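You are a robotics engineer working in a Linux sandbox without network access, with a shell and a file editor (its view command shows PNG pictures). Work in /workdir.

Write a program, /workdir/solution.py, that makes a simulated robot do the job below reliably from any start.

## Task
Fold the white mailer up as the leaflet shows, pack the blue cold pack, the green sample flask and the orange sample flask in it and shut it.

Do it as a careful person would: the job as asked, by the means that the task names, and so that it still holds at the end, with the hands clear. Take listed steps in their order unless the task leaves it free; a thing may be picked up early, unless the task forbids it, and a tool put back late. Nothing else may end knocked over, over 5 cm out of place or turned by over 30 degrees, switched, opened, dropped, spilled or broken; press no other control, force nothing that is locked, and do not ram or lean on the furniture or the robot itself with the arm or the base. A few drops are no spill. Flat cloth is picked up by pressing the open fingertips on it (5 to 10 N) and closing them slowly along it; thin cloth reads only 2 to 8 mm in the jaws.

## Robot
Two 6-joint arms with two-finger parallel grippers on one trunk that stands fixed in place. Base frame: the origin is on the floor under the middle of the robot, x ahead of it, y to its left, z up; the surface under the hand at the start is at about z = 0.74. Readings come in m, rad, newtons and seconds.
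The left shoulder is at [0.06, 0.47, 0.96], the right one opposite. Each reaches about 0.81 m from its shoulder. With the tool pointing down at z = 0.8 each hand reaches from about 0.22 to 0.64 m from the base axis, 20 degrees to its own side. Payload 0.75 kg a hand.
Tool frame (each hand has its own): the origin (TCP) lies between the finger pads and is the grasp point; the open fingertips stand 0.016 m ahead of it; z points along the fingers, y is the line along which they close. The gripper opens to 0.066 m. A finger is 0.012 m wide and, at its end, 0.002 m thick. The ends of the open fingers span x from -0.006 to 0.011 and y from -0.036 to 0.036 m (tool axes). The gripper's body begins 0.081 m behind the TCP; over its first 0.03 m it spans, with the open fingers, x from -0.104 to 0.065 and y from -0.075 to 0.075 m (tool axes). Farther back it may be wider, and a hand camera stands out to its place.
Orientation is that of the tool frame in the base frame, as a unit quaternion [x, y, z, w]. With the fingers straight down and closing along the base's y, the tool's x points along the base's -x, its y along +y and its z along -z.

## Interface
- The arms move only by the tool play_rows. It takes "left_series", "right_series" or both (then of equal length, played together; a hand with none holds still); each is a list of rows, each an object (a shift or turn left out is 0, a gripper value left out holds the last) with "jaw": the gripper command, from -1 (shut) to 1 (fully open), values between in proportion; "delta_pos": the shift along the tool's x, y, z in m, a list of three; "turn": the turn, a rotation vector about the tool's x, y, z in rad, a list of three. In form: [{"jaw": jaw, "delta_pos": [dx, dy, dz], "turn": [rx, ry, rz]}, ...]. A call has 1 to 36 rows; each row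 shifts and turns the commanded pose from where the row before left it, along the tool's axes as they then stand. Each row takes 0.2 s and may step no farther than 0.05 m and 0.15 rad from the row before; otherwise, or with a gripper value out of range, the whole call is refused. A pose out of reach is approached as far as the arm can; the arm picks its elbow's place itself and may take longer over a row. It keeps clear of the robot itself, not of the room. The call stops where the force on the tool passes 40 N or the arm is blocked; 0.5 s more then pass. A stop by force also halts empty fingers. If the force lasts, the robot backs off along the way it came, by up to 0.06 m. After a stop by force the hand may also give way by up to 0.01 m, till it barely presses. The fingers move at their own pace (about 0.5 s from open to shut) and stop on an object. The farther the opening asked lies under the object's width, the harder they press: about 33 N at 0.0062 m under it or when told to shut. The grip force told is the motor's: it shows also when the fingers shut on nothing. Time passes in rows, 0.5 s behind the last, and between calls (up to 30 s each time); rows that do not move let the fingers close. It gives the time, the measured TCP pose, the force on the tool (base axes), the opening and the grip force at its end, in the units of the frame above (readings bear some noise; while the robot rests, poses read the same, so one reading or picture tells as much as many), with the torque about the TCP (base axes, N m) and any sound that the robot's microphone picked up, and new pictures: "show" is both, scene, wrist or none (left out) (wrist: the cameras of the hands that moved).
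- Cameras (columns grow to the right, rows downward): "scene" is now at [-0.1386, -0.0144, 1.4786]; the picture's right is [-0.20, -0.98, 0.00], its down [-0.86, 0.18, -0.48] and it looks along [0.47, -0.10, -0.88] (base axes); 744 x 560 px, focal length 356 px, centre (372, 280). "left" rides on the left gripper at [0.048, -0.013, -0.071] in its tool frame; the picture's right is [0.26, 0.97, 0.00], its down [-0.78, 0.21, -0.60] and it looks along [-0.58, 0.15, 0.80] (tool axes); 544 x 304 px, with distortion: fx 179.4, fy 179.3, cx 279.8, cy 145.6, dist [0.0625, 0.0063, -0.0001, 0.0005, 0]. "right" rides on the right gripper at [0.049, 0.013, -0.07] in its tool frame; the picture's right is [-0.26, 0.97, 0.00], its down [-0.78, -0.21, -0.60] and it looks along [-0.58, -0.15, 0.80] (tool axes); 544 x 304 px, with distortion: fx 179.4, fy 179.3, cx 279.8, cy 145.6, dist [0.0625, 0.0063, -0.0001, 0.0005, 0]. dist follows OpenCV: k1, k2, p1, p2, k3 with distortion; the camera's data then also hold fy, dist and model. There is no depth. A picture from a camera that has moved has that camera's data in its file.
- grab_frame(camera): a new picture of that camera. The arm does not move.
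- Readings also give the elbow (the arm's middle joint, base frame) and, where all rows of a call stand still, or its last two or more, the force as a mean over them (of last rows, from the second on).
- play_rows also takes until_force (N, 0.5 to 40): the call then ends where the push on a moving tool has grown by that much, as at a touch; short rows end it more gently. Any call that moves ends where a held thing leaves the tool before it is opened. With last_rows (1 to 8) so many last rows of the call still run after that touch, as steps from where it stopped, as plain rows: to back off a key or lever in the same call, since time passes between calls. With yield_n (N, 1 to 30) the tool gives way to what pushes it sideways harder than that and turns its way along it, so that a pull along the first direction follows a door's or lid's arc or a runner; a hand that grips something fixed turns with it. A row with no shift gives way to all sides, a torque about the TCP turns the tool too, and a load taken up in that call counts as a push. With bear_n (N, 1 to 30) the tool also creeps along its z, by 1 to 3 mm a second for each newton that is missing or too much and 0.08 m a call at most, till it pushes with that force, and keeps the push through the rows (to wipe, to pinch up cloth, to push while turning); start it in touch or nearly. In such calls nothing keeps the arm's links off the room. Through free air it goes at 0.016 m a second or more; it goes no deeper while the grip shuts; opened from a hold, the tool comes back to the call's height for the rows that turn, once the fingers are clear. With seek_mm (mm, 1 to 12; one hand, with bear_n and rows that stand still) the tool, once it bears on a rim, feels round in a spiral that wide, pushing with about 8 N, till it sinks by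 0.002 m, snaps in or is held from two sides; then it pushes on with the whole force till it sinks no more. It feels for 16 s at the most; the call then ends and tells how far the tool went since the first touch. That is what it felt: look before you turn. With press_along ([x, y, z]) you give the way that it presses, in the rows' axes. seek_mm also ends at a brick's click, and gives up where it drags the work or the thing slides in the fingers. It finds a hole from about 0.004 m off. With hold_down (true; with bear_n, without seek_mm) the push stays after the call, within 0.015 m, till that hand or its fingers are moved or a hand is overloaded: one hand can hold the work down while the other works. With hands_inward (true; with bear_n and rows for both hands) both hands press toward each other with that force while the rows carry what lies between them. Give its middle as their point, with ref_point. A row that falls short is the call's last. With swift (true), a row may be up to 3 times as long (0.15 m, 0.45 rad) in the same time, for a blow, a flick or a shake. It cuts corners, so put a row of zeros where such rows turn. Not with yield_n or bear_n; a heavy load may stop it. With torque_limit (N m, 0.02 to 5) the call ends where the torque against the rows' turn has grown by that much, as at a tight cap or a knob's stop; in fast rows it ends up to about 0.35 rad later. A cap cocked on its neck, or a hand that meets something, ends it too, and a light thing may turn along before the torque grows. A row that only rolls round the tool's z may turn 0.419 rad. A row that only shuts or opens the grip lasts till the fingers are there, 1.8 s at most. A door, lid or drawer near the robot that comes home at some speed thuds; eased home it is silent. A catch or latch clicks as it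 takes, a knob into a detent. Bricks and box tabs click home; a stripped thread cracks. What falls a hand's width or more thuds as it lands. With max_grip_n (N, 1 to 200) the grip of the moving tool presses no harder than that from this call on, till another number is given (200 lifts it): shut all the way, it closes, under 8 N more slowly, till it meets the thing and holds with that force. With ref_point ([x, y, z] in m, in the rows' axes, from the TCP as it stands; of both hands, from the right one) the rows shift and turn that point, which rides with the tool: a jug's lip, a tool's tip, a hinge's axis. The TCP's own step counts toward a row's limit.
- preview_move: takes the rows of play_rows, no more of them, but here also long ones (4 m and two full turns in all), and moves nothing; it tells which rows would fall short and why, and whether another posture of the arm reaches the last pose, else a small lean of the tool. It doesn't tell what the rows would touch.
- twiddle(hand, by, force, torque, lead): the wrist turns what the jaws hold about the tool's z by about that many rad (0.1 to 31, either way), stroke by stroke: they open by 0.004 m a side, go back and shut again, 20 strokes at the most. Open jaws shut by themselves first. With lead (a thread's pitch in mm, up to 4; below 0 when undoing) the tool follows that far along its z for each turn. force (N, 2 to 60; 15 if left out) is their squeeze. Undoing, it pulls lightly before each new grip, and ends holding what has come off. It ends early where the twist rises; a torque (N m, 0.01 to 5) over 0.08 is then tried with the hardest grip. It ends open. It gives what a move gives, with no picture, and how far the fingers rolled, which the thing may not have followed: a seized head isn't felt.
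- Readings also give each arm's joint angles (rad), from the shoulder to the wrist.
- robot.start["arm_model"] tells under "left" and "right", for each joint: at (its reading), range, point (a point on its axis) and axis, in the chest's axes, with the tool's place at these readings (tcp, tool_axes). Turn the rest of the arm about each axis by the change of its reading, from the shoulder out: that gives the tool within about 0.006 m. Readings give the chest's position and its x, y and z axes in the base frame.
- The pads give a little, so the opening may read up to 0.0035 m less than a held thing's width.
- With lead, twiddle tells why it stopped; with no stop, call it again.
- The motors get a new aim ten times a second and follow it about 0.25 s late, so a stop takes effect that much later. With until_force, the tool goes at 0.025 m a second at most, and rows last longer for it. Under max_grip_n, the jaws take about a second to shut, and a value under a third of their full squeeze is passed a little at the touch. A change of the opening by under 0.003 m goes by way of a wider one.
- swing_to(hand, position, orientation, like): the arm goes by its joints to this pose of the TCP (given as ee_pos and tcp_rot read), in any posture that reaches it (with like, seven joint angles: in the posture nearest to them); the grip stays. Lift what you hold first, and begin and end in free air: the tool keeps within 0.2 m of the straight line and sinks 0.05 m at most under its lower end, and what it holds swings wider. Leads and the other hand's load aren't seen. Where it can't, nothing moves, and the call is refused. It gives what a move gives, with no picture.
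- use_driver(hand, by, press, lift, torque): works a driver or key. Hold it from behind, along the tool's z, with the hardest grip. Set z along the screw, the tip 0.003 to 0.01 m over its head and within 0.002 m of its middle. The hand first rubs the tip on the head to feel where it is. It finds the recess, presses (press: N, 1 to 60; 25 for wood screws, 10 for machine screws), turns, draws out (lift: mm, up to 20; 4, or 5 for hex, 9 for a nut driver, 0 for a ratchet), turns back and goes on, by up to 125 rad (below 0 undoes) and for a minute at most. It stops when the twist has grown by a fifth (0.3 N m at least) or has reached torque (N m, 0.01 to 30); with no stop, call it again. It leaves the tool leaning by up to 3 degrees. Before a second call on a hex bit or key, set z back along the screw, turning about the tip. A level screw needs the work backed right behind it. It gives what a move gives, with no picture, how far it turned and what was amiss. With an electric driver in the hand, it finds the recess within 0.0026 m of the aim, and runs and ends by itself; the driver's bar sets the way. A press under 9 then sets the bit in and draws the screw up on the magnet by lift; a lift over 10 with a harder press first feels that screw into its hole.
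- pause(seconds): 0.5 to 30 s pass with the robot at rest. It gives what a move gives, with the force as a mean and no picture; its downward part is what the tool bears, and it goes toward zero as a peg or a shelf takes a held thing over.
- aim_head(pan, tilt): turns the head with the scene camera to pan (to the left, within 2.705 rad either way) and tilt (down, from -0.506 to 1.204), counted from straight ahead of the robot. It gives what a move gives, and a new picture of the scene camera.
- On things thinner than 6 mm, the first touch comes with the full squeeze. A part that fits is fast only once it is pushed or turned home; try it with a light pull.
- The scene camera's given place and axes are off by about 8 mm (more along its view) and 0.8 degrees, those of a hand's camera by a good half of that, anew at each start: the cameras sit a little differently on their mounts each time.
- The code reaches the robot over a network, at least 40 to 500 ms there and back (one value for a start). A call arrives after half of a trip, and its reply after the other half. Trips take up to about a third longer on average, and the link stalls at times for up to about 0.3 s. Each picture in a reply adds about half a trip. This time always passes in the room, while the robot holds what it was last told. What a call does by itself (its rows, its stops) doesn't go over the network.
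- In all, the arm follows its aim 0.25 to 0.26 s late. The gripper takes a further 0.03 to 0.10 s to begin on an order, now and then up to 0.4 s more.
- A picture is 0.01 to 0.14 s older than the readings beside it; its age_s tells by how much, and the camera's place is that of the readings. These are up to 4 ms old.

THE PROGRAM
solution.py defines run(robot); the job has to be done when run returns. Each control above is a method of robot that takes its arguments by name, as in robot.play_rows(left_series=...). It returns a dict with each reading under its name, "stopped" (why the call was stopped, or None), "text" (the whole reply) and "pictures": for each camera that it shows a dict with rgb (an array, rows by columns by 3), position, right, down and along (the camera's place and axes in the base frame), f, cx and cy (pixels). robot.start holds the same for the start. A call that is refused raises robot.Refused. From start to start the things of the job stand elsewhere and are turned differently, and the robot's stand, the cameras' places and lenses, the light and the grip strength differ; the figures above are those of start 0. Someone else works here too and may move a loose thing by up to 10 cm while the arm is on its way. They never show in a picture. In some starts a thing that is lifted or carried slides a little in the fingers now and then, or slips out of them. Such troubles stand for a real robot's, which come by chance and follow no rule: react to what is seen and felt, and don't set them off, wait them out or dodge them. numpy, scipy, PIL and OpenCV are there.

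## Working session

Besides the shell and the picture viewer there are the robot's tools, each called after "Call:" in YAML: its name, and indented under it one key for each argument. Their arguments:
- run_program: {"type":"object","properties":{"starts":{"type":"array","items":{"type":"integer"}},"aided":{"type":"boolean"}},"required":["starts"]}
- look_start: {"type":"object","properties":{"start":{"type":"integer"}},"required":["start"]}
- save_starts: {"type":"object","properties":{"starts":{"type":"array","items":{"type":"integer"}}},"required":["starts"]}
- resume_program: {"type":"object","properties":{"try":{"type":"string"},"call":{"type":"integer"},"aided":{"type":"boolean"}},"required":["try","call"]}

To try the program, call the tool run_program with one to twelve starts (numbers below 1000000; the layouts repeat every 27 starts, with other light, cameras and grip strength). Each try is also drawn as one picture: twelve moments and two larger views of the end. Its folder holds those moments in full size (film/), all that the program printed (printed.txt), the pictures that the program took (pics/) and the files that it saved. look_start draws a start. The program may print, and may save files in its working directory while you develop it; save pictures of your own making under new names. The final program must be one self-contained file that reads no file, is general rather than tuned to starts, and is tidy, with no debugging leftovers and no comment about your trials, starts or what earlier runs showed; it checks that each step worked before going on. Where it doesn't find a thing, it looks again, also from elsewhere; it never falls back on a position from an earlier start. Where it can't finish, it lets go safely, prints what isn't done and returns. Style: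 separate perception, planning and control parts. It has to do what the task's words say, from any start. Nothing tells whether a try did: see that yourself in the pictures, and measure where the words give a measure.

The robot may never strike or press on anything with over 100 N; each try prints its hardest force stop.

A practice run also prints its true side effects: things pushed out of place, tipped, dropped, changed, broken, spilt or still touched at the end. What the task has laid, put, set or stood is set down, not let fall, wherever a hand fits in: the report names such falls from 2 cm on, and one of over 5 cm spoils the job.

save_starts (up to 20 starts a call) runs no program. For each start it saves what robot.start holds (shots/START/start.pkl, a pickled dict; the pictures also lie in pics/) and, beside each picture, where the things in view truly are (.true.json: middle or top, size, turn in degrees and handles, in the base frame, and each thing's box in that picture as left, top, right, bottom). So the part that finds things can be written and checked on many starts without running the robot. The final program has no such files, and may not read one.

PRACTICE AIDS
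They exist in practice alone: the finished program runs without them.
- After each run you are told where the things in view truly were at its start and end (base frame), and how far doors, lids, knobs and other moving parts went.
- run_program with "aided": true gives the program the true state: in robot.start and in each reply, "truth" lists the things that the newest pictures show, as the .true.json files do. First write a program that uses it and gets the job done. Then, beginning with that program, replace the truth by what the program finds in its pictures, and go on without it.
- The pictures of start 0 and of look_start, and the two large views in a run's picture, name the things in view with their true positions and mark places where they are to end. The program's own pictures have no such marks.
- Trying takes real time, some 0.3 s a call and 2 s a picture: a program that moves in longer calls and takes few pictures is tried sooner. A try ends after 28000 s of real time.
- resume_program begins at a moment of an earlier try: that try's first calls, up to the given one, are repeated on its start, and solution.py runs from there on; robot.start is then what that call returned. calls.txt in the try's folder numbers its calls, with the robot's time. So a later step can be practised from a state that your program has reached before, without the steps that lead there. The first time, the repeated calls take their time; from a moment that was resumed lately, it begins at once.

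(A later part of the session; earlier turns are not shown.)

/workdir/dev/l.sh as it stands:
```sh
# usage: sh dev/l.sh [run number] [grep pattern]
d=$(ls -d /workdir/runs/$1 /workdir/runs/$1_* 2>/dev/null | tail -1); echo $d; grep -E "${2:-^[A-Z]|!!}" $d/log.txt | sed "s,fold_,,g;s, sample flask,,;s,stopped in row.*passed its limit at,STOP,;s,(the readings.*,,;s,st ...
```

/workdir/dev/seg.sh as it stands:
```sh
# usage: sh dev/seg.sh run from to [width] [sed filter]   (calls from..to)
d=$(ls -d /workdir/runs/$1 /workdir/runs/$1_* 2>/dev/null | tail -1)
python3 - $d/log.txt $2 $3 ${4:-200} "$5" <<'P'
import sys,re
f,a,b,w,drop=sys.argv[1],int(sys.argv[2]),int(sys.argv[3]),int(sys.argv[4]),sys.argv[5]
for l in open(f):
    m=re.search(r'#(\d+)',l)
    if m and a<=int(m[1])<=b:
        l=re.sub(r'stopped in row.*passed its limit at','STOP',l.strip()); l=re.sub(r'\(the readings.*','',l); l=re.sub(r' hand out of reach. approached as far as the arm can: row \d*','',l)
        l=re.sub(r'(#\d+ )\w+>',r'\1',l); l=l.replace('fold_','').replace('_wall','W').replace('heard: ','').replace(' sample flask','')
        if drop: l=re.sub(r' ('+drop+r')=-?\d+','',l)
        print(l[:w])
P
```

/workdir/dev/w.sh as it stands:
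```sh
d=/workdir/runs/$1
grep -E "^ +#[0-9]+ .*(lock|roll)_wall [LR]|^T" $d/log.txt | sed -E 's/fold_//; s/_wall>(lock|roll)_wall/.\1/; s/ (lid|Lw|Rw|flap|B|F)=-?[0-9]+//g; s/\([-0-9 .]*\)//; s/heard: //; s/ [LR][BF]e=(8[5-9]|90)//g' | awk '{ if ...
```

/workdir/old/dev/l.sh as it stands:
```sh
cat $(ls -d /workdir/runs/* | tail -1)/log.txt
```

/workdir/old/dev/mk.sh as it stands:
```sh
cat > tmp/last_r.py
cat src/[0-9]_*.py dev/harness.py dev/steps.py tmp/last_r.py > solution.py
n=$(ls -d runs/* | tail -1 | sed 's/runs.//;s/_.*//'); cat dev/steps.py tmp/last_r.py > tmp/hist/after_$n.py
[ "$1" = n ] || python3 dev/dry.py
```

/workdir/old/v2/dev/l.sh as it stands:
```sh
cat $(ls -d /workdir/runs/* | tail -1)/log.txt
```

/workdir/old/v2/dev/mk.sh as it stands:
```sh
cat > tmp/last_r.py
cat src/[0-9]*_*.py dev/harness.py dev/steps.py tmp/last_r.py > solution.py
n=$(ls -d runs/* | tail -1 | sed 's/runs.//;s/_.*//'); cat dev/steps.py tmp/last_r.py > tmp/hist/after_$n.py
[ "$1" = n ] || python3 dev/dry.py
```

```bash
cd /workdir; sh dev/seg.sh 105_start11 84 98 150 'Lt|Li|Lo|LFe|RFe' ; sh dev/l.sh 105_start11 '^L' 150 | sed -n 14,24p; sh dev/seg.sh 105_start14 78 88 150 'Lt|Li|Lo|LFe|RFe'; sh dev/w.sh 105_start15 | grep -E "r\.roll" | head -12
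```

```text
L #84 t160 back>slide_by_handle (308 -212 0.5) err (0 1 0.1)/7/14/28 mis 0.0 |
#85 travel R14 [281 -155 89] e[0 1 -3] F[-13 3 5] w0.2 (308 -213 -0.2)
#86 back L3 [-13 201 78] e[0 -2 1] F[5 -8 -6] w2.1 (301 -213 -0.2) tilt 15
#87 back R5 [285 -66 47] e[3 -10 -5] F[13 -4 -7] w0.2 (304 -209 1.1) tilt 14 Rw=5
#88 back L3 [-1 202 34] e[1 7 -7] F[-6 8 5] w1.9 (306 -205 -0.5) tilt 7 B=7 LBe=4 lid=5
#89 back R6 [235 -26 147] e[1 -3 -6] F[18 0 -6] w0.2 (305 -202 -0.2) tilt 19 B=21 lid=12
#90 back R6 [137 -20 197] e[1 1 -3] F[14 1 -4] w0.2 (305 -202 -0.4) tilt 18 B=56 LBe=-3 lid=10
#91 back R6 [43 -28 154] e[-1 0 0] F[11 1 -4] w0.2 (305 -205 -0.8) tilt 9 B=96 LBe=-6 lid=5
L #92 t180 back (318 -200 5.3) err (14 5 6.1) B=97/96 lid=2/5 mis 0.044 0.042 0.045 0.046 0.048 | LBe=-6
#93 overbend_back R11 [44 -4 46] e[3 0 1] F[9 4 -3] w0.2 (289 -208 -4.5) B=113 lid=2
#94 overbend_back R4 [43 -2 41] e[-9 -1 -4] F[6 1 4] w0.2 (278 -207 -7.3) B=117
#95 overbend_back R4 [31 -2 32] e[-22 -2 -13] F[5 0 6] w0.2 (277 -207 -7.6) B=136 LBe=-2 RBe=-2
#96 overbend_back R4 [28 -3 29] e[-26 -3 -16] F[12 2 16] w0.2 (275 -207 -7.9) B=141 LBe=-8 RBe=-8
#97 overbend_back R4 [26 -3 27] e[-37 -5 -18] F[9 0 23] w0.2 (266 -206 -10.1) B=146 LBe=-19 RBe=-19 Rw=-2
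#98 overbend_back R4 [25 -3 25] e[-38 -6 -20] F[8 0 22] w0.2 (266 -206 -10.3) B=148 LBe=-26 RBe=-26 lid=-2 Rw=-5
L #118 t237 front>settle_front (346 -180 -2.9) err (2 0 0.3) F=90/88 B=74/72 Li=6/24 mis 0.0 | LBe=-7 RBe=-7 Lo=-0 Lt=0
L #136 t282 leftW>raise_leftW>check_ears (344 -184 -3.6) err (1 0 0.4) LFe=82/80 LBe=68/nan B=72/70 Li=7/24 mis 0.0 | RBe=-7 Lt=0
L #146 t298 leftW>raise_leftW (342 -184 -5.8) err (2 0 -0.2) Lo=65/65 Lt=6/2 Li=22/25 mis 0.0 | B=68 LFe=89 LBe=78 RBe=-7
L #148 t302 leftW>raise_leftW>slide_by_front (310 -127 -0.2) err (1 0 0.2) mis 0.0 | B=68 LFe=88 LBe=78 RBe=-7
L #156 t318 leftW>raise_leftW (310 -127 -0.1) err (0 0 0.4) B=76/73 Lo=67/65 mis 0.0 | LFe=88 LBe=80 RBe=-7 Li=27 Lw=7
L #168 t346  (330 -129 11.0) err (-0 0 0.2) F=53/nan B=75/nan Lo=50/nan Lt=30/28 Li=54/58 LFe=84/nan LBe=68/nan mis 0.0 | RBe=-7 Lw=7
L #169 t346 leftW>take_front (330 -129 11.0) err (-0 0 0.2) F=52/nan mis 0.0 | RBe=-7 Lw=7
L #175 t361 leftW>take_front>settle_front (318 -132 9.3) err (3 2 0.2) F=84/82 B=73/72 Li=53/57 mis 0.0 | RBe=-7 lid=0
L #177 t365 leftW>slide_by_front (299 -128 0.6) err (1 1 0.3) mis 0.0 | RBe=-7 Li=57 lid=0
L #190 t396  (311 -145 5.3) err (-0 0 0.5) F=54/nan B=72/nan Lo=45/nan Lt=30/77 Li=52/0 LFe=84/nan LBe=68/nan mis 0.0 | RBe=-7 Lw=7
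L #191 t396 leftW>take_front (311 -145 5.3) err (-0 -0 0.6) F=53/nan mis 0.0 | RBe=-7 Lt=77 Li=0 Lw=7
#78 back R6 [138 -21 198] e[1 -1 -2] F[14 1 -4] w0.2 (300 -203 -0.8) tilt 13 B=58 LBe=-3 lid=11
#79 back R6 [47 -26 155] e[2 2 1] F[10 2 -2] w0.2 (299 -206 -1.4) B=91 lid=8
L #80 t166 back (296 -205 -0.8) err (-2 0 0.6) B=92/92 lid=5/8 mis 0.003 |
#81 overbend_back R11 [15 -15 48] e[6 -1 3] F[9 3 0] w0.2 (297 -206 -1.8) B=136
#82 overbend_back R4 [10 -15 44] e[-2 -1 -1] F[8 1 9] w0.2 (293 -206 -2.5) B=140 LBe=-7 RBe=-7
#83 overbend_back R4 [7 -14 39] e[-10 -1 -6] F[9 -1 14] w0.2 (289 -206 -3.6) B=145 LBe=-17 RBe=-17
#84 overbend_back R4 [5 -14 36] e[-18 -2 -9] F[12 1 15] w0.2 (284 -206 -4.6) B=149 LBe=-27 RBe=-27
#85 overbend_back R4 [3 -14 33] e[-25 -3 -12] F[13 0 18] w0.2 (278 -206 -6.0) B=152 LBe=-38 RBe=-38
#86 overbend_back R4 [1 -14 28] e[-28 -3 -17] F[15 2 16] w0.2 (277 -207 -6.1) B=157 LBe=-56 RBe=-56 lid=-10
#87 overbend_back R4 [-2 -14 23] e[-39 -6 -22] F[12 -1 17] w0.2 (270 -207 -7.6) B=161 LBe=-73 RBe=-73 lid=-21
#88 overbend_back R9 [98 -4 62] e[0 0 -2] F[-10 -6 3] w0.2 (279 -208 -5.1) B=94 LBe=-36 RBe=-36 lid=-6
 #213 r.roll R4 [-8 -119 81] e[1 -5 -4] F[-5 -6 2] w29.7 Ro=82 Rt=11 Ri=5
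 #214 r.roll R2 [-7 -110 78] e[1 -8 -5] F[-5 -7 1] w33.9 Ro=90 Rt=11 Ri=4
 #215 r.roll R1 [-3 -109 71] e[5 -14 -5] F[-9 -14 9] w31.6 Ro=90 Rt=10 Ri=4
 #216 r.roll R1 [-3 -109 72] e[5 -14 -8] F[3 -4 -5] w31.5 Ro=90 Rt=10 Ri=4
 #217 r.roll R1 [-3 -108 74] e[4 -13 -10] F[3 -4 -8] w31.5 Ro=90 Rt=10 Ri=4
 #218 r.roll R1 [-2 -107 78] e[3 -13 -10] F[1 -5 -8] w31.8 tilt 2 Ro=90 Rt=10 Ri=4
 #219 r.roll R2 [-3 -106 73] e[6 -11 7] F[-10 -17 23] w23.3 RFe=91 RBe=92 Ro=90 Rt=12 Ri=4
 #220 r.roll R2 [-3 -108 74] e[13 -12 20] F[4 3 4] w27.0 RFe=92 RBe=96 Ro=90 Rt=16 Ri=4 !! stopped in row 2 (r
T #220 TROUBLE r.roll: a move was stopped in row 2 (right hand): the force on the tool passed its limit at 40 
 #239 r.roll R4 [-9 -113 83] e[0 -2 -2] F[-5 -5 2] w30.1 Ro=87 Rt=9 Ri=4
 #240 r.roll R2 [-7 -107 81] e[1 -8 -2] F[-6 -11 4] w33.4 Ro=90 Rt=18 Ri=5
 #241 r.roll R1 [-5 -100 77] e[3 -8 1] F[-5 -11 9] w31.8 Ro=90 Rt=64 Ri=7
```

```bash
cd /workdir; ls; wc -l src/*.py; cat dev/mk.sh; cat src/0_head.py
```

```text
__pycache__
dev
old
pics
runs
shots
solution.py
src
start0
tmp
   118 src/0_head.py
   168 src/1_model.py
   205 src/2a_percept.py
   196 src/2b_track.py
    99 src/3_kin.py
   258 src/4_ctrl.py
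   367 src/5_plan.py
   725 src/6_job.py
  2136 total
# usage: sh dev/mk.sh "args of dev()"   |  sh dev/mk.sh final
cd /workdir
if [ "$1" = final ]; then cat src/[0-9]*_*.py > solution.py; else
cat src/[0-9]*_*.py dev/h2.py > solution.py; printf "def run(robot): dev(robot,$1)\n" >> solution.py; fi
n=$(ls -d runs/* | tail -1 | sed 's/runs.//;s/_.*//'); cp solution.py tmp/hist/sol_after_$n.py; python3 -m py_compile solution.py
"""Fold the white mailer, pack the cold pack and both flasks into it, and shut it.

Parts: geometry, the mailer's model, perception, kinematics, control, planning, and the job.
Lengths are metres and angles of creases and turns are degrees. Poses are 4 x 4 matrices.
The mailer's own frame lies on the table under the middle of its floor: u points to the
lid, v to the left and w up.
"""
import itertools
import re

import cv2
import numpy as np
from scipy import ndimage, optimize, spatial
from scipy.spatial.transform import Rotation

TABLE = 0.74
HANDS = ("left", "right")
MM = 0.001


class Trouble(Exception):
    """A step of the job that could not be done."""


def require(condition, complaint):
    if not condition:
        raise Trouble(complaint)


# ----------------------------------------------------------------------------------------
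# Geometry
# ----------------------------------------------------------------------------------------

X, Y, Z = np.eye(3)
NONE = np.zeros(3)


def unit(v):
    v = np.asarray(v, float)
    return v / np.linalg.norm(v, axis=-1, keepdims=True)


def cos_sin(degrees):
    return np.array([np.cos(np.radians(degrees)), np.sin(np.radians(degrees))])


def bearing(way):
    return np.degrees(np.arctan2(way[1], way[0]))


def between(start, end, count):
    """So many even steps after start, up to end."""
    return np.linspace(start, end, count + 1)[1:]


def blend(at, table):
    """The values between the rows of a table, where its first column reads at."""
    first, *columns = np.transpose(table)
    return [np.interp(at, first, column) for column in columns]


def from_rotvec(v):
    return cv2.Rodrigues(np.asarray(v, float))[0]


def to_rotvec(matrix):
    return Rotation.from_matrix(matrix).as_rotvec()


def turn(axis, degrees):
    return from_rotvec(np.asarray(axis, float) * np.radians(degrees))


def frame(position=(0, 0, 0), rotation=np.eye(3)):
    pose = np.eye(4)
    pose[:3, :3], pose[:3, 3] = rotation, position
    return pose


def inverse(pose):
    return frame(-pose[:3, :3].T @ pose[:3, 3], pose[:3, :3].T)


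def carry(pose, points):
    return np.asarray(points, float) @ pose[:3, :3].T + pose[:3, 3]


def shifted(pose, by):
    return frame(pose[:3, 3] + by, pose[:3, :3])


def nudged(pose, step):
    """The pose shifted by step[:3] and turned about its own origin by step[3:]."""
    return frame(pose[:3, 3] + step[:3], from_rotvec(step[3:]) @ pose[:3, :3])


def about(point, axis, degrees):
    """The motion that turns about an axis through a point."""
    rotation = turn(axis, degrees)
    return frame(point - rotation @ point, rotation)


def gap(start, end):
    """The step that nudges start to end."""
    return np.r_[end[:3, 3] - start[:3, 3], to_rotvec(end[:3, :3] @ start[:3, :3].T)]


def on_table(place):
    """The pose of a place (x, y, yaw) on the table."""
    return frame([place[0], place[1], TABLE], turn(Z, place[2]))


def wrap(degrees, period=360):
    return (degrees + period / 2) % period - period / 2


def close_to(place, other, mm, degrees):
    return np.hypot(*np.subtract(place, other)[:2]) < mm * MM and abs(wrap(place[2] - other[2])) < degrees
```

```bash
cd /workdir; cat src/6_job.py
```

```text
# ----------------------------------------------------------------------------------------
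# The job
# ----------------------------------------------------------------------------------------

FINISHED_WALL = {"outer": 90, "top": 89, "inner": 90, "front ear": 90, "back ear": 90}


def of_side(side, values):
    return {f"{side} {crease}": value for crease, value in values.items()}


class Bench:
    """What is known of the table, and the skills that all steps of the job share."""

    def __init__(self, robot):
        self.rig = Rig(robot)
        self.arms = self.rig.arms
        self.left, self.right = self.arms["left"], self.arms["right"]
        self.mailer, self.last_seen, self.tracker, self.palettes = None, None, None, {}

    @property
    def place(self):
        return self.mailer.place

    def bodies(self):
        return self.left.parts() + self.right.parts()

    def expect(self, folds=(), place=None):
        self.mailer = self.mailer.with_folds(dict(folds)).at(self.place if place is None else place)

    def look(self, doubts=(), slack=6):
        """Find the mailer's place and the folds in doubt. It may also be as it was last seen, or lie farther off."""
        doubts, view, bodies = dict(doubts), self.rig.view("scene"), self.bodies()

        def fit(guess, slack, widening=1):
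            spreads = {"place": slack, **{crease: widening * doubt for crease, doubt in doubts.items()}}
            seen, misfit = self.tracker.locate(view, bodies, guess, spreads)
            return misfit, guess.with_folds({crease: seen.folds[crease] for crease in doubts}).at(seen.place)

        first, others = fit(self.mailer, slack), []
        if first[0] > 0.006:
            others.append(fit(self.last_seen.at(self.place), slack))
        if min(misfit for misfit, _ in (first, *others)) > 0.03:
            rough = fit(fit(self.mailer, 45, 1.5)[1], 15, 1.5)[1]
            others.append(fit(rough, 6))
        misfit, seen = min([first, *(other for other in others if other[0] < first[0] / 2)], key=lambda fit: fit[0])
        require(misfit < 0.3, "the mailer does not look as it should")
        self.mailer = self.last_seen = seen

    def space(self, arm, jaw):
        return Space(arm, self.right if arm is self.left else self.left, self.mailer, jaw)

    def travel(self, arm, pose, jaw=None, within=None):
        """Bring a hand to a pose through free air."""
        for q in self.space(arm, max(arm.width, jaw or 0)).route(pose):
            arm.swing(q, jaw)
        arm.wait()
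        self.rig.move(within)

    def rest(self, *arms):
        for arm in arms:
            if np.linalg.norm(gap(arm.goal, REST[arm.hand])) > 0.02:
                self.travel(arm, REST[arm.hand], OPEN)

    def views(self, arms):
        """Views of the table by camera: from the head, and then from elsewhere with the given free hands."""
        yield "scene", self.rig.view("scene")
        self.rest(*arms)
        yield "scene", self.rig.view("scene")
        for arm in arms:
            for pose in LOOKOUTS[arm.hand]:
                if self.space(arm, OPEN).room(pose) > Space.WANTED:
                    self.travel(arm, pose, OPEN)
                    yield arm.hand, self.rig.view(arm.hand)
            self.rest(arm)

    def find(self, item):
        """Where an item lies on the table."""
        for camera, view in self.views([arm for arm in self.arms.values() if not arm.holds]):
            place = spot_item(view, self.palettes[camera], item)
            if place is not None:
                return place
        raise Trouble(f"{item.name} is not to be seen")

    def confirm(self, arm, item, place, pose):
        """Look at an item from close above the pose meant for it. Gives its place or None, and if it is as expected."""
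        self.travel(arm, shifted(pose, 0.06 * Z + 0.03 * unit(pose[:3, 0] * [1, 1, 0])), OPEN)
        near = spot_item(self.rig.view(arm.hand), self.palettes[arm.hand], item)
        return near, near is not None and np.linalg.norm((near - place)[:2]) < 0.02

    def pinch(self, arm, what, thinnest=1.0, thickest=5.0, force=FULL_GRIP):
        arm.wait(2, SHUT)
        self.rig.act(max_grip_n=force)
        arm.holds = what
        self.check_grip(arm, thinnest, thickest)

    def check_grip(self, arm, thinnest=1.0, thickest=5.0):
        require(thinnest < arm.width < thickest, f"the {arm.hand} hand has no proper hold of {arm.holds}")

    def let_go(self, arm, back=0.06):
        """Ease off, open the jaws a little and draw the fingers back."""
        arm.bear(NONE).wait(1, min(arm.width + 25, OPEN))
        arm.holds, arm.pushing_point = None, TIP
        for way in (-arm.goal[:3, 2], Z):
            if arm.chain.joints(shifted(arm.goal, back * way), arm.goal_q)[1] < MM:
                arm.shift(back * way)
                break
        self.rig.act(max_grip_n=FULL_GRIP)

    def stand_clear(self):
        """Let go of everything, whatever state the hands are in, and bring them to rest."""
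        for arm in self.arms.values():
            arm.drop_rows()
        for step in (self.let_go, self.rest):
            for arm in self.arms.values():
                for _ in range(2):
                    try:
                        step(arm)
                        break
                    except Trouble:
                        arm.drop_rows()


class Job(Bench):
    """The steps of the job. Each takes the holds that it needs, so that it can be begun afresh."""

    def __init__(self, robot):
        super().__init__(robot)
        self.loose, self.handled, self.flicks = [], [], 0

    def steps(self):
        return [("find the flat mailer", self.survey),
                ("make room for the folding", self.make_room),
                ("take hold of the blank", self.take_handle),
                ("fold up the back wall", self.fold_back),
                ("fold up the front wall", self.fold_front),
                ("fold the left wall over its ears", self.fold_left_wall),
                ("fold the right wall over its ears", self.fold_right_wall),
                *((f"pack {item.name}", lambda item=item: self.pack(item)) for item in ITEMS),
                ("fold the lid's wings", self.fold_wings),
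                ("tuck the flap in and shut the lid", self.shut)]

    def attempt(self, step):
        """Do a step, beginning afresh after trouble. Returns the last trouble if it never worked."""
        for tries in range(5):
            try:
                if tries and self.tracker:
                    self.look({crease: 20 for crease in self.loose}, slack=15)
                return step()
            except (Trouble, ArithmeticError, ValueError, cv2.error) as trouble:
                complaint = trouble
                self.stand_clear()
        return complaint

    def run(self):
        steps = self.steps()
        for index, (_, step) in enumerate(steps):
            complaint = self.attempt(step)
            if complaint:
                print(f"Stopped, since {complaint}. Not done:", "; ".join(name for name, _ in steps[index:]))
                return
        print("The mailer is folded, packed and shut.")

    def survey(self):
        """Find the flat blank, and true up the arms and the scene camera against it."""
        rig, self.mailer, self.tracker = self.rig, None, None
        self.rest(self.left, self.right)
        sightings = (spot_blank(view) for _, view in self.views([self.right]))
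        place = next((place for place, match in sightings if match > 0.45), None)
        require(place is not None, "the flat mailer is not to be seen")
        self.rest(self.right)
        view = rig.view("scene")
        survey = Survey({hand: arm.chain for hand, arm in self.arms.items()}, rig.mounts, view.pose, place)
        survey.add("scene", None, *sight_on_blank(view, place, (6, 4, 3, 2, 2))[:2])
        for arm in self.arms.values():
            sights = []
            for pose in SURVEY_POSES[arm.hand]:
                self.travel(arm, pose)
                view = rig.view(arm.hand)
                view.pose, knowledge, count = sight_on_blank(view, survey.place, (25, 25, 16, 16, 10, 6, 4, 3, 3))
                if count > 70:
                    sights.append((count, Palette(view, Mailer(survey.place))))
                    survey.add(arm.hand, arm.q, view.pose, knowledge)
            require(len(sights) > 2, f"the {arm.hand} hand's camera does not find the flat mailer")
            self.palettes[arm.hand] = max(sights, key=lambda sight: sight[0])[1]
            self.rest(arm)
        rig.scene_pose, self.mailer = survey.scene_pose, Mailer(survey.place)
        view = rig.view("scene")
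        self.palettes["scene"] = Palette(view, self.mailer)
        tracker = Tracker(view, self.bodies(), self.palettes["scene"], self.mailer)
        seen, misfit = tracker.locate(view, self.bodies(), self.mailer, {})
        require(misfit < 0.05 and close_to(seen.place, self.place, 5, 2), "the flat mailer has been moved")
        self.tracker, self.last_seen = tracker, self.mailer

    def drag(self, item, to, enough, place=None):
        """Draw an item along the table under two fingertips till enough(place) holds. Returns its place."""
        for _ in range(6):
            place = self.find(item) if place is None else place
            if enough(place):
                return place
            for arm in sorted(self.arms.values(), key=lambda arm: np.linalg.norm(place[:2] - arm.chain.shoulder[:2])):
                poses = self.space(arm, 28).drag(place[:2], np.array(to))
                if poses:
                    break
            require(poses, f"{item.name} lies out of reach")
            self.rest(self.right if arm is self.left else self.left)
            near, as_expected = self.confirm(arm, item, place, poses[0])
            if as_expected:
                first = shifted(poses[0], (near - place) * [1, 1, 0])
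                arm.line(shifted(first, 8 * MM * Z), jaw=28)
                self.rig.move(within=4)
                self.rig.press(arm.line(first, 0.04).bear(-4 * Z), 8)
                arm.line(poses[1], 0.08).bear(NONE).shift(0.06 * Z)
                self.rig.act()
            place = None if as_expected else near
            self.rest(arm)
        raise Trouble(f"{item.name} would not be drawn aside")

    def make_room(self):
        for item in ITEMS:
            self.drag(item, PARKING[item], lambda place: np.linalg.norm(place[:2] - PARKING[item]) < 0.015
                      or not in_the_way(item, place, self.mailer))

    def bring_blank(self):
        """The right hand draws the flat blank into place, and stays on it to hold it down."""
        right = self.right
        self.look()
        self.travel(right, over(self.place, 15, -20, 60, 90), OPEN)
        self.look()
        right.line(over(self.place, 15, -20, 15, 90)).line(over(self.place, 15, -20, 3, 90), 0.05)
        self.rig.press(right.bear(-8 * Z, rows=2), 10)
        for _ in range(4):
            if close_to(self.place, BACK_PLACE, 15, 5):
                break
            right.line(moved(self.place, BACK_PLACE) @ right.goal, 0.06)
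            self.rig.act()
            self.expect(place=(self.place + 3 * np.array(BACK_PLACE)) / 4)
            self.look(slack=15)
        self.rig.press(right, 17)
        self.look()

    def feel_table(self, pose, force):
        """Set the left hand's outer fingertip down on the table. Returns the height that it reads there."""
        left = self.left
        left.line(shifted(pose, 6 * MM * Z))
        self.rig.move(within=3)
        left.pushing_point = fingertip(1)
        self.rig.press(left.line(pose, 0.04).bear(-4 * Z), force, 2.5)
        return (carry(left.pose, fingertip(1))[2] - TABLE) / MM

    def flick_left_end(self, lift):
        """Lift the blank's left end by friction and lower it again: its crease then leaves a gap under it."""
        left, place, inward = self.left, self.place, axis(self.place, -Y)
        self.travel(left, at_left_end(place, 0, 6.5, 40), OPEN)
        floor = self.feel_table(at_left_end(place, 0, 6.5, 0), 9)
        left.line(at_left_end(place, 0, 0, floor), 0.04, push=left.push + 7 * inward)
        self.rig.act()
        for start, end in ((0, lift), (lift, lift / 4)):
            for fold in between(start, end, int(abs(end - start) / 4) + 1):
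                left.line(at_left_end(place, fold, 0, floor), push=5 * turn(np.cross(inward, Z), -fold) @ inward)
            self.rig.act()
        left.line(at_left_end(place, fold, 2.5, floor), push=NONE, rows=3)
        left.line(at_left_end(place, fold, 10.5, floor), 0.05)
        self.rig.act()

    def take_handle(self):
        """Get a finger under the blank's left end and pinch it."""
        left = self.left
        if left.holds == "the blank's end":
            return
        flat = self.mailer.folds["left outer"] + self.mailer.folds["left top"] + self.mailer.folds["left inner"] < 15
        if flat:
            self.bring_blank()
            self.flicks += 1
            self.flick_left_end(8 + 4 * self.flicks)
            self.look()
        else:
            self.travel(left, under_left_end(self.place, 265, 50, 28), OPEN)
        place, inward = self.place, axis(self.place, -Y)
        floor = self.feel_table(under_left_end(place, 257, 0, 28), 8)
        for pose, push in ((under_left_end(place, 246, floor, 28), left.push + 3 * inward),
                           (under_left_end(place, 243, 12, 36), 2 * inward), (handle_grip(place, 42), inward)):
            left.line(pose, 0.04, push=push)
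            self.rig.act()
        left.pushing_point, self.loose = TIP, list(HANDLE_FOLDS)
        require(left.miss() < 7 * MM, "the finger did not get under the blank's end")
        self.pinch(left.wait(1, 33).bear(NONE), "the blank's end")
        self.expect(HANDLE_FOLDS)
        if flat:
            self.let_go(self.right, 0.08)
        left.line(handle_grip(place))

    def slide_by_handle(self, to):
        self.left.line(shifted(handle_grip(to), 4 * MM * Z), 0.08, push=NONE).line(handle_grip(to))
        self.rig.act()
        self.check_grip(self.left)
        self.expect(place=to)
        self.look(dict.fromkeys(HANDLE_FOLDS, 10), slack=10)
        require(close_to(self.place, to, 25, 9), "the blank has slipped in the fingers")

    def fold_back(self):
        left, right = self.left, self.right
        self.take_handle()
        self.slide_by_handle(BACK_PLACE)
        fold = self.mailer.folds["back"]
        if fold < 15:
            fold = 15
            self.travel(right, shifted(under_lid(self.place, fold, 110), 0.04 * Z), SHUT)
            left.line(tipped(BACK_PLACE, -134, -16) @ handle_grip(BACK_PLACE), 0.08)
            self.rig.act()
            self.check_grip(left)
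            right.line(under_lid(self.place, fold, 60)).line(under_lid(self.place, fold))
            self.rig.move()
        else:
            fold = min(fold - 10, 85)
            self.travel(right, under_lid(self.place, fold, 90), SHUT)
< truncated lines 319-404 >
...ide], *stroke)
            self.travel(arm, start, SHUT)
            self.rig.follow(arm, strokes)
            self.expect({f"{side} {'back' if stroke[0] > 0 else 'front'} ear": 75})

    def check_ears(self, side):
        ears = of_side(side, {"front ear": 25, "back ear": 25})
        self.look({**ears, "back": 6, f"{side} inner": 12})
        require(min(self.mailer.folds[ear] for ear in ears) > 40, f"a {side} ear is not folded in")

    def is_rolled(self, side):
        return self.mailer.folds[f"{side} top"] + self.mailer.folds[f"{side} inner"] > 75

    def roll_wall(self, side):
        """Roll a raised side wall over its ears and down. A finger that catches on its crease is lifted."""
        arm, sign = self.arms[side], SIDES[side]
        rolling = wall_strokes(self.place, sign, WALL_ROLLING_AGAIN if self.is_rolled(side) else WALL_ROLLING)
        if self.is_rolled(side):
            self.travel(arm, *rolling[0][0])
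        for stroke in rolling + wall_strokes(self.place, sign, WALL_LOWERING):
            self.rig.follow(arm, [stroke], 0.06)
            for _ in range(3):
                if arm.goal[2, 3] > TABLE + 0.085 and arm.miss() > 10 * MM:
                    arm.shift(4 * MM * Z)
                    self.rig.act()
            require(arm.miss() < 18 * MM, f"the {side} wall does not roll over")
        self.expect(of_side(side, {"outer": 90, "top": 75, "inner": 85, "front ear": 90, "back ear": 90}))
        self.look({"back": 4})

    def lock_wall(self, side):
        """Squeeze a rolled wall shut and draw its inner panel down till the tabs click into the floor."""
        arm, sign, rig = self.arms[side], SIDES[side], self.rig
        rig.follow(arm, wall_strokes(self.place, sign, WALL_SEATING), 0.05)
        clicks, stroke = rig.clicks, 22 * MM * Z
        arm.wait(4, SHUT)
        rig.act(max_grip_n=5)
        for squeeze in (10, 13, 16):
            if arm.width > 11.5:
                # The tabs have stuck on the floor short of their slots: lift them a little.
                arm.wait(1, SHUT).shift(stroke, speed=0.02)
                rig.act(max_grip_n=squeeze)
                arm.wait(1, SHUT).shift(-stroke, speed=0.015)
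                rig.act(max_grip_n=4)
        for squeeze in (4, 6, 3):
            if rig.clicks == clicks:
                arm.wait(2, 18).shift(stroke, speed=0.04)
                rig.act()
                arm.wait(4, SHUT).shift(-stroke, speed=0.015)
                rig.act(max_grip_n=squeeze)
        arm.wait(2, 45).shift(0.09 * Z)
        rig.act(max_grip_n=FULL_GRIP)
        self.expect(of_side(side, FINISHED_WALL))
        self.check_wall(side)
        for v in (89.5, 87):
            ridge = over(self.place, -5, sign * v, 77, 180)
            arm.line(shifted(ridge, 23 * MM * Z), jaw=SHUT).line(shifted(ridge, 9 * MM * Z), 0.05)
            rig.move(within=2)
            rig.press(arm.line(ridge, 0.03), 24)
            arm.bear(NONE).shift(0.03 * Z)
        rig.act()
        self.check_wall(side)

    def check_wall(self, side):
        self.look(of_side(side, {"outer": 12, "top": 12, "inner": 12}))
        require(self.mailer.folds[f"{side} outer"] > 78, f"the {side} wall has sprung back")
        self.expect(of_side(side, FINISHED_WALL))

    def fold_left_wall(self):
        self.take_front()
        self.loose = ["front", "back", *of_side("left", FINISHED_WALL)]
        if self.is_rolled("left"):
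            self.slide_by_front(LEFT_WALL_PLACE)
        else:
            self.raise_left_wall()
        self.roll_wall("left")
        self.lock_wall("left")

    def raise_left_wall(self):
        """Fold the ears in and raise the wall; the front wall leans out meanwhile to lift its ear clear."""
        left, right = self.left, self.right
        if self.mailer.folds["left outer"] < 30:
            self.slide_by_front(FRONT_PLACE)
            self.fold_ears("left")
            self.travel(left, *wall_strokes(self.place, 1, WALL_APPROACH)[0][0])
            self.check_ears("left")
            raising = wall_strokes(self.place, 1, WALL_APPROACH[1:] + WALL_RAISING + WALL_RAISED["left"])
        else:
            raising = wall_strokes(self.place, 1, WALL_RAISING[1:] + WALL_RAISED["left"])
            self.travel(left, *raising[0][0])
        upright = right.goal
        right.line(about(spot(self.place, -59, 0, 1.5), axis(self.place, Y), -11) @ upright, rows=3)
        self.rig.follow(left, raising)
        right.line(upright, rows=3)
        self.rig.act()
        self.expect(of_side("left", {"outer": 68, "top": 4, "inner": 22}))
        self.look(of_side("left", {"outer": 12, "top": 6, "inner": 15}))
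        require(self.mailer.folds["left outer"] > 50, "the left wall did not rise")
        self.slide_by_front(LEFT_WALL_PLACE, left)
        self.rig.follow(left, back_righting(self.place))
        self.expect({"back": 88})
        self.look({"back": 5, "left outer": 12})

    def slide_by_front(self, to, *along):
        """Slide the mailer by its front wall, while the other hand may go along with it."""
        right, push = self.right, self.right.push
        for _ in range(2):
            if close_to(self.place, to, 20, 6):
                return
            motion = moved(self.place, to)
            right.bear(0.4 * push)
            for arm in (right, *along):
                arm.wait(1 - len(arm.rows)).line(motion @ arm.goal, 0.06)
            right.bear(push)
            self.rig.act()
            self.check_grip(right)
            self.expect(place=to)
            self.look(slack=12)

    def take_wall(self, side):
        """Grip a finished side wall from above."""
        arm = self.arms[side]
        if arm.holds != f"the {side} wall":
            self.travel(arm, wall_grip(self.place, SIDES[side], 105), 40)
            self.look()
            arm.line(wall_grip(self.place, SIDES[side], 95)).line(wall_grip(self.place, SIDES[side]), 0.08)
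            self.rig.move(within=3)
            self.pinch(arm, f"the {side} wall", 5, 14, force=20)

    def slide_by_wall(self, side, to, push=NONE):
        arm, grip = self.arms[side], wall_grip(to, SIDES[side])
        arm.shift(3 * MM * Z, push=NONE).line(shifted(grip, 3 * MM * Z), 0.09).line(grip, push=push)
        self.rig.act()
        self.check_grip(arm, 5, 14)
        self.expect(place=to)
        self.look(slack=10)
        require(close_to(self.place, to, 20, 8), "the box has slipped in the fingers")

    def fold_right_wall(self):
        left, right = self.left, self.right
        self.take_wall("left")
        self.loose = list(of_side("right", FINISHED_WALL))
        if right.holds:
            self.let_go(right)
            self.travel(right, shifted(right.goal, 0.03 * Z - 0.1 * Y))
        if self.is_rolled("right"):
            self.slide_by_wall("left", RIGHT_WALL_PLACE, -5 * Z)
        else:
            self.raise_right_wall()
        self.roll_wall("right")
        self.lock_wall("right")
        self.expect({"front": 84, "back": 86.5})
        self.let_go(left, 0.07)
        self.rest(left)

    def raise_right_wall(self):
        """Fold the ears in and raise the wall; the left hand tips the box to let the fingers under it."""
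        left, right = self.left, self.right
        if self.mailer.folds["right outer"] < 30:
            self.slide_by_wall("left", RIGHT_EARS_PLACE, -5 * Z)
            self.fold_ears("right")
            self.travel(right, *wall_strokes(RIGHT_WALL_PLACE, -1, WALL_APPROACH)[0][0])
            self.slide_by_wall("left", RIGHT_WALL_PLACE)
            self.check_ears("right")
            level = left.goal
            left.line(about(spot(RIGHT_WALL_PLACE, 0, 95, 0), axis(RIGHT_WALL_PLACE, X), -8) @ level, rows=3)
            self.rig.act()
            self.rig.follow(right, wall_strokes(self.place, -1, WALL_APPROACH[1:]), 0.1)
            left.line(level, push=-5 * Z, rows=4)
            raising = wall_strokes(self.place, -1, WALL_RAISING + WALL_RAISED["right"])
        else:
            self.slide_by_wall("left", RIGHT_WALL_PLACE, -5 * Z)
            raising = wall_strokes(self.place, -1, WALL_RAISING[1:] + WALL_RAISED["right"])
            self.travel(right, *raising[0][0])
        self.rig.follow(right, raising)
        self.expect(of_side("right", {"outer": 82, "top": 3, "inner": 3}))
        self.look(of_side("right", {"outer": 12, "top": 12, "inner": 12}))
        require(self.mailer.folds["right outer"] > 60, "the right wall did not rise")

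    def bring_box(self, to):
        self.look()
        if not close_to(self.place, to, 20, 8):
            self.take_wall("right")
            self.slide_by_wall("right", to)
            self.let_go(self.right, 0.08)

    def pack(self, item):
        box_place, v, base = BERTHS[item]
        self.loose = ["lid"]
        self.bring_box(box_place)
        if item in self.handled and self.is_packed(item):
            return
        self.pick_up(item)
        try:
            self.set_in(item, v, base)
        except Trouble:
            self.put_down(item)
            raise
        require(self.is_packed(item), f"{item.name} is not in the box")

    def pick_up(self, item):
        right, near = self.right, None
        for _ in range(4):
            place = self.drag(item, PICKING[item], lambda place: self.space(right, OPEN).grasp(place) is not None, near)
            heading = self.space(right, OPEN).grasp(place)
            near, as_expected = self.confirm(right, item, place, hand_pose([*place[:2], TABLE + 18 * MM], heading))
            if as_expected:
                break
        require(as_expected, f"{item.name} is not where it seemed to be")
        grip = hand_pose([*near[:2], TABLE + 5 * MM], heading + wrap(near[2] - heading, 180))
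        right.line(shifted(grip, 23 * MM * Z))
        self.rig.move(within=2)
        right.line(grip, 0.06)
        self.rig.act()
        self.handled.append(item)
        self.pinch(right, item, item.width / MM - 6, item.width / MM + 4, force=15)

    def set_in(self, item, v, base):
        """Carry the held item low to the box, lift it over the wall and lower it till it lies."""
        right, width = self.right, item.width / MM
        self.look()
        beside = np.copysign(165, carry(inverse(self.mailer.pose()), right.tip)[1])
        right.shift(0.036 * Z, speed=0.05)
        self.travel(right, over(self.place, -12, beside, 42, 180))
        self.check_grip(right, width - 6, width + 4)
        self.look()
        right.line(over(self.place, -12, beside, 104, 180), 0.1).line(over(self.place, -2, v, 104, 180), 0.1)
        self.rig.move(within=2)
        self.check_grip(right, width - 6, width + 4)
        self.rig.lower(right, over(self.place, 1, v, base + 3, 180))
        self.check_grip(right, width - 6, width + 4)
        require(right.tip[2] < TABLE + 50 * MM, f"{item.name} does not go into the box")
        right.wait(2, width + 6).line(over(self.place, 1, v, 110, 180), 0.1)
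        right.holds = None
        self.rig.act(max_grip_n=FULL_GRIP)

    def put_down(self, item):
        """Lay an item that is still in the fingers back on the table."""
        right = self.right
        right.drop_rows()
        if right.width > item.width / MM / 2:
            down = hand_pose([*PICKING[item], TABLE + 4 * MM], 130)
            self.travel(right, shifted(down, 0.06 * Z))
            self.rig.lower(right, down)

    def is_packed(self, item):
        self.travel(self.right, over(self.place, -5, 20, 125, 180), OPEN)
        return shows_in_box(self.rig.view("right"), self.palettes["right"], item, self.mailer)

    def fold_wings(self):
        """Each wing is creased flat against the lid while the other hand holds the lid."""
        left, right = self.left, self.right
        self.loose = ["lid", "left wing", "right wing"]
        self.bring_box(LID_PLACE)
        grip = beside_lid(self.mailer, -1, 1.5, 70, SHUT, 60, 45)
        self.travel(right, shifted(grip, -0.085 * grip[:3, 2]), 50)
        self.look({"lid": 4})
        self.rig.follow(right, [[(beside_lid(self.mailer, -1, 1.5, 70, SHUT, 60, 45), 50)]], 0.1)
        self.pinch(right, "the lid", 1, 10)
        for side, sign in SIDES.items():
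            arm = self.arms[side]
            if arm.holds:
                self.let_go(arm, 0.09)
            self.travel(arm, shifted(beside_lid(self.mailer, sign, *WING_SWEEP[0][0]), 0.02 * Z), SHUT)
            self.look({"lid": 3})
            self.rig.follow(arm, wing_strokes(self.mailer, sign, WING_SWEEP))
            self.rig.follow(arm, wing_strokes(self.mailer, sign, WING_CREASE), 0.04)
            arm.holds = f"the {side} wing"
            self.expect({f"{side} wing": 172})
            self.check_grip(arm, 4.5, 12)
        for side in ("right", "left"):
            arm = self.arms[side]
            self.rig.follow(arm, wing_strokes(self.mailer, SIDES[side], WING_RELEASE), 0.06)
            arm.holds = None
            self.expect({f"{side} wing": 100})
            arm.shift(0.04 * SIDES[side] * Y)
            self.rig.move()

    def shut(self):
        left, right = self.left, self.right
        self.loose = ["lid", "flap"]
        self.travel(left, on_left_wall(self.place, 110), OPEN)
        self.look({"lid": 4, "flap": 6})
        left.line(on_left_wall(self.place, 86), 0.05)
        self.rig.move(within=2)
        self.rig.press(left.line(on_left_wall(self.place, 77), 0.03).bear(-8 * Z), 18)
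        self.crease_flap()
        tuck, shut = tucking(self.mailer)
        self.travel(right, shifted(tuck[0][0][0], 0.03 * Z), OPEN)
        self.rig.follow(right, tuck, 0.06, rows=2)
        left.bear(NONE).shift(0.05 * Z + 0.04 * Y)
        self.expect({"lid": 91, "flap": 88, "left wing": 92, "right wing": 92})
        self.rig.follow(right, shut, 0.06, rows=2)
        self.rig.press(right, 12)
        right.bear(NONE).shift(0.06 * Z, speed=0.03)
        self.rig.act()
        self.rest(left, right)
        self.look({"lid": 15, "flap": 15})
        require(self.mailer.folds["lid"] > 84, "the lid does not stay shut")

    def crease_flap(self):
        right, mailer = self.right, self.mailer
        first = mailer.folds["flap"]
        self.travel(right, shifted(flap_grip(mailer, first), axis(self.place, -0.13 * Y)), 50)
        self.rig.follow(right, [[(flap_grip(mailer, first), 50)]], 0.15)
        self.pinch(right, "the flap")
        for start, end in itertools.pairwise(np.linspace(first, 112, 4)):
            for fold in between(start, end, 4):
                right.line(flap_grip(mailer, fold), push=axis(self.place, X) * np.interp(fold, (0, 20, 110), (0, 1.2, 3)))
            self.rig.act()
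        for fold in between(112, 58, 4):
            right.line(flap_grip(mailer, fold), push=NONE)
        self.rig.act()
        self.check_grip(right)
        right.wait(1, 30).line(flap_grip(mailer, 58, 85))
        right.holds = None
        self.rig.act()
        self.expect({"flap": 58})
        self.look({"lid": 3, "flap": 5})


def run(robot):
    Job(robot).run()
```

```bash
cd /workdir; sed -n 315,410p src/6_job.py
```

```text
            self.rig.move()
        else:
            fold = min(fold - 10, 85)
            self.travel(right, under_lid(self.place, fold, 90), SHUT)
            right.line(under_lid(self.place, fold))
            self.rig.move()
        left.line(handle_grip(BACK_PLACE), 0.08, push=-5 * Z)
        self.rig.act()
        self.loose = [*HANDLE_FOLDS, "back", "lid"]
        self.expect({"back": 50})
        sweep = [[(under_lid(self.place, fold), SHUT) for fold in between(start, end, 6)]
                 for start, end in itertools.pairwise(np.linspace(fold, 100, 4))]
        self.rig.follow(right, sweep, 0.15)
        self.expect({"back": 93, "lid": 7})
        self.look({"back": 12, "lid": 8}, slack=10)
        require(self.mailer.folds["back"] > 70, "the back wall did not rise")
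        self.overbend_back()
        self.expect({"back": 90, "lid": -5, "left back ear": -30, "right back ear": -30})
        self.look({"back": 10, "lid": 4, "left back ear": 8, "right back ear": 8}, slack=12)
        require(self.mailer.folds["back"] > 76, "the back wall does not stay up")

    def overbend_back(self):
        """Press the back wall far down over the floor, since its crease springs back by a third."""
        right, place = self.right, self.place
        self.rig.follow(right, [[(on_back_wall(place, fold), SHUT) for fold in (115, 128, 142)]], 0.15)
        for _ in range(10):
            more = np.clip(0.85 * (25 - right.force[2]), -12, 16) * right.goal[:3, 2]
            right.bear(right.push + more, rows=2).wait(2)
            self.rig.act()
            if right.tip[2] < TABLE + 25 * MM:
                break
        right.bear(NONE, rows=2)
        self.rig.follow(right, [[(on_back_wall(place, fold), SHUT) for fold in (128, 110, 90, 75)]], 0.15)

    def fold_front(self):
        left, right = self.left, self.right
        if self.mailer.folds["front"] > 25:
            return self.take_front()
        self.take_handle()
        self.travel(right, over(self.place, 40, -240, 190, 60), OPEN)
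        self.slide_by_handle(FRONT_PLACE)
        place = self.place
        above, *way_in = way_to_front(place)
        self.travel(right, over(place, -80, -170, 200, 90, 20), OPEN)
        left.line(tipped(FRONT_PLACE, 59, 25) @ handle_grip(FRONT_PLACE), 0.08)
        self.rig.follow(right, [[(above, OPEN)]], 0.15)
        self.check_grip(left)
        self.rig.follow(right, [[(pose, OPEN) for pose in way_in]], 0.15)
        self.loose = [*HANDLE_FOLDS, "back", "front"]
        self.pinch(right.wait(1, 33), "the front wall")
        for start, end in itertools.pairwise([(30, 25), (45, 18), (65, 10), (92, 0)]):
            for fold, tip in between(start, end, 4):
                right.line(front_grip(place, fold, tip))
                left.line(tipped(FRONT_PLACE, 59, tip) @ handle_grip(FRONT_PLACE))
                keep_in_step(left, right)
            self.rig.act()
        self.expect({"front": 90})
        left.bear(-4 * Z)
        self.rig.act()
        right.wait(1, SHUT).line(front_grip(place, 92, lean=20), rows=6)
        self.rig.act(max_grip_n=4)
        self.pinch(right, "the front wall")
        self.let_go(left, 0.045)
        self.settle_front()

    def settle_front(self, slack=10):
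        self.right.bear(-8 * Z, rows=2)
        self.rig.act()
        self.expect({"front": 90})
        self.look({"front": 5, "back": 6, "left inner": 15}, slack)
        self.check_grip(self.right)
        require(self.mailer.folds["front"] > 78, "the front wall does not stand")

    def take_front(self):
        """Pinch the front wall, which has sprung back, and hold it upright again."""
        right = self.right
        if right.holds == "the front wall":
            return
        self.look({"front": 20})
        grip = sprung_front_grip(self.place, self.mailer.folds["front"])
        self.travel(right, shifted(grip, -0.06 * grip[:3, 2]), OPEN)
        self.rig.follow(right, [[(grip, OPEN)], [(grip, 24)]], 0.08, rows=2)
        right.line(shifted(grip, (front_grip(self.place, 92, lean=20) - grip)[2, 3] * Z), jaw=SHUT, rows=4)
        self.pinch(right, "the front wall")
        self.settle_front(slack=20)

    def fold_ears(self, side):
        arm = self.arms[side]
        for stroke in EAR_STROKES[side]:
            start, strokes = ear_stroke(self.place, SIDES[side], *stroke)
            self.travel(arm, start, SHUT)
            self.rig.follow(arm, strokes)
            self.expect({f"{side} {'back' if stroke[0] > 0 else 'front'} ear": 75})

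    def check_ears(self, side):
        ears = of_side(side, {"front ear": 25, "back ear": 25})
```

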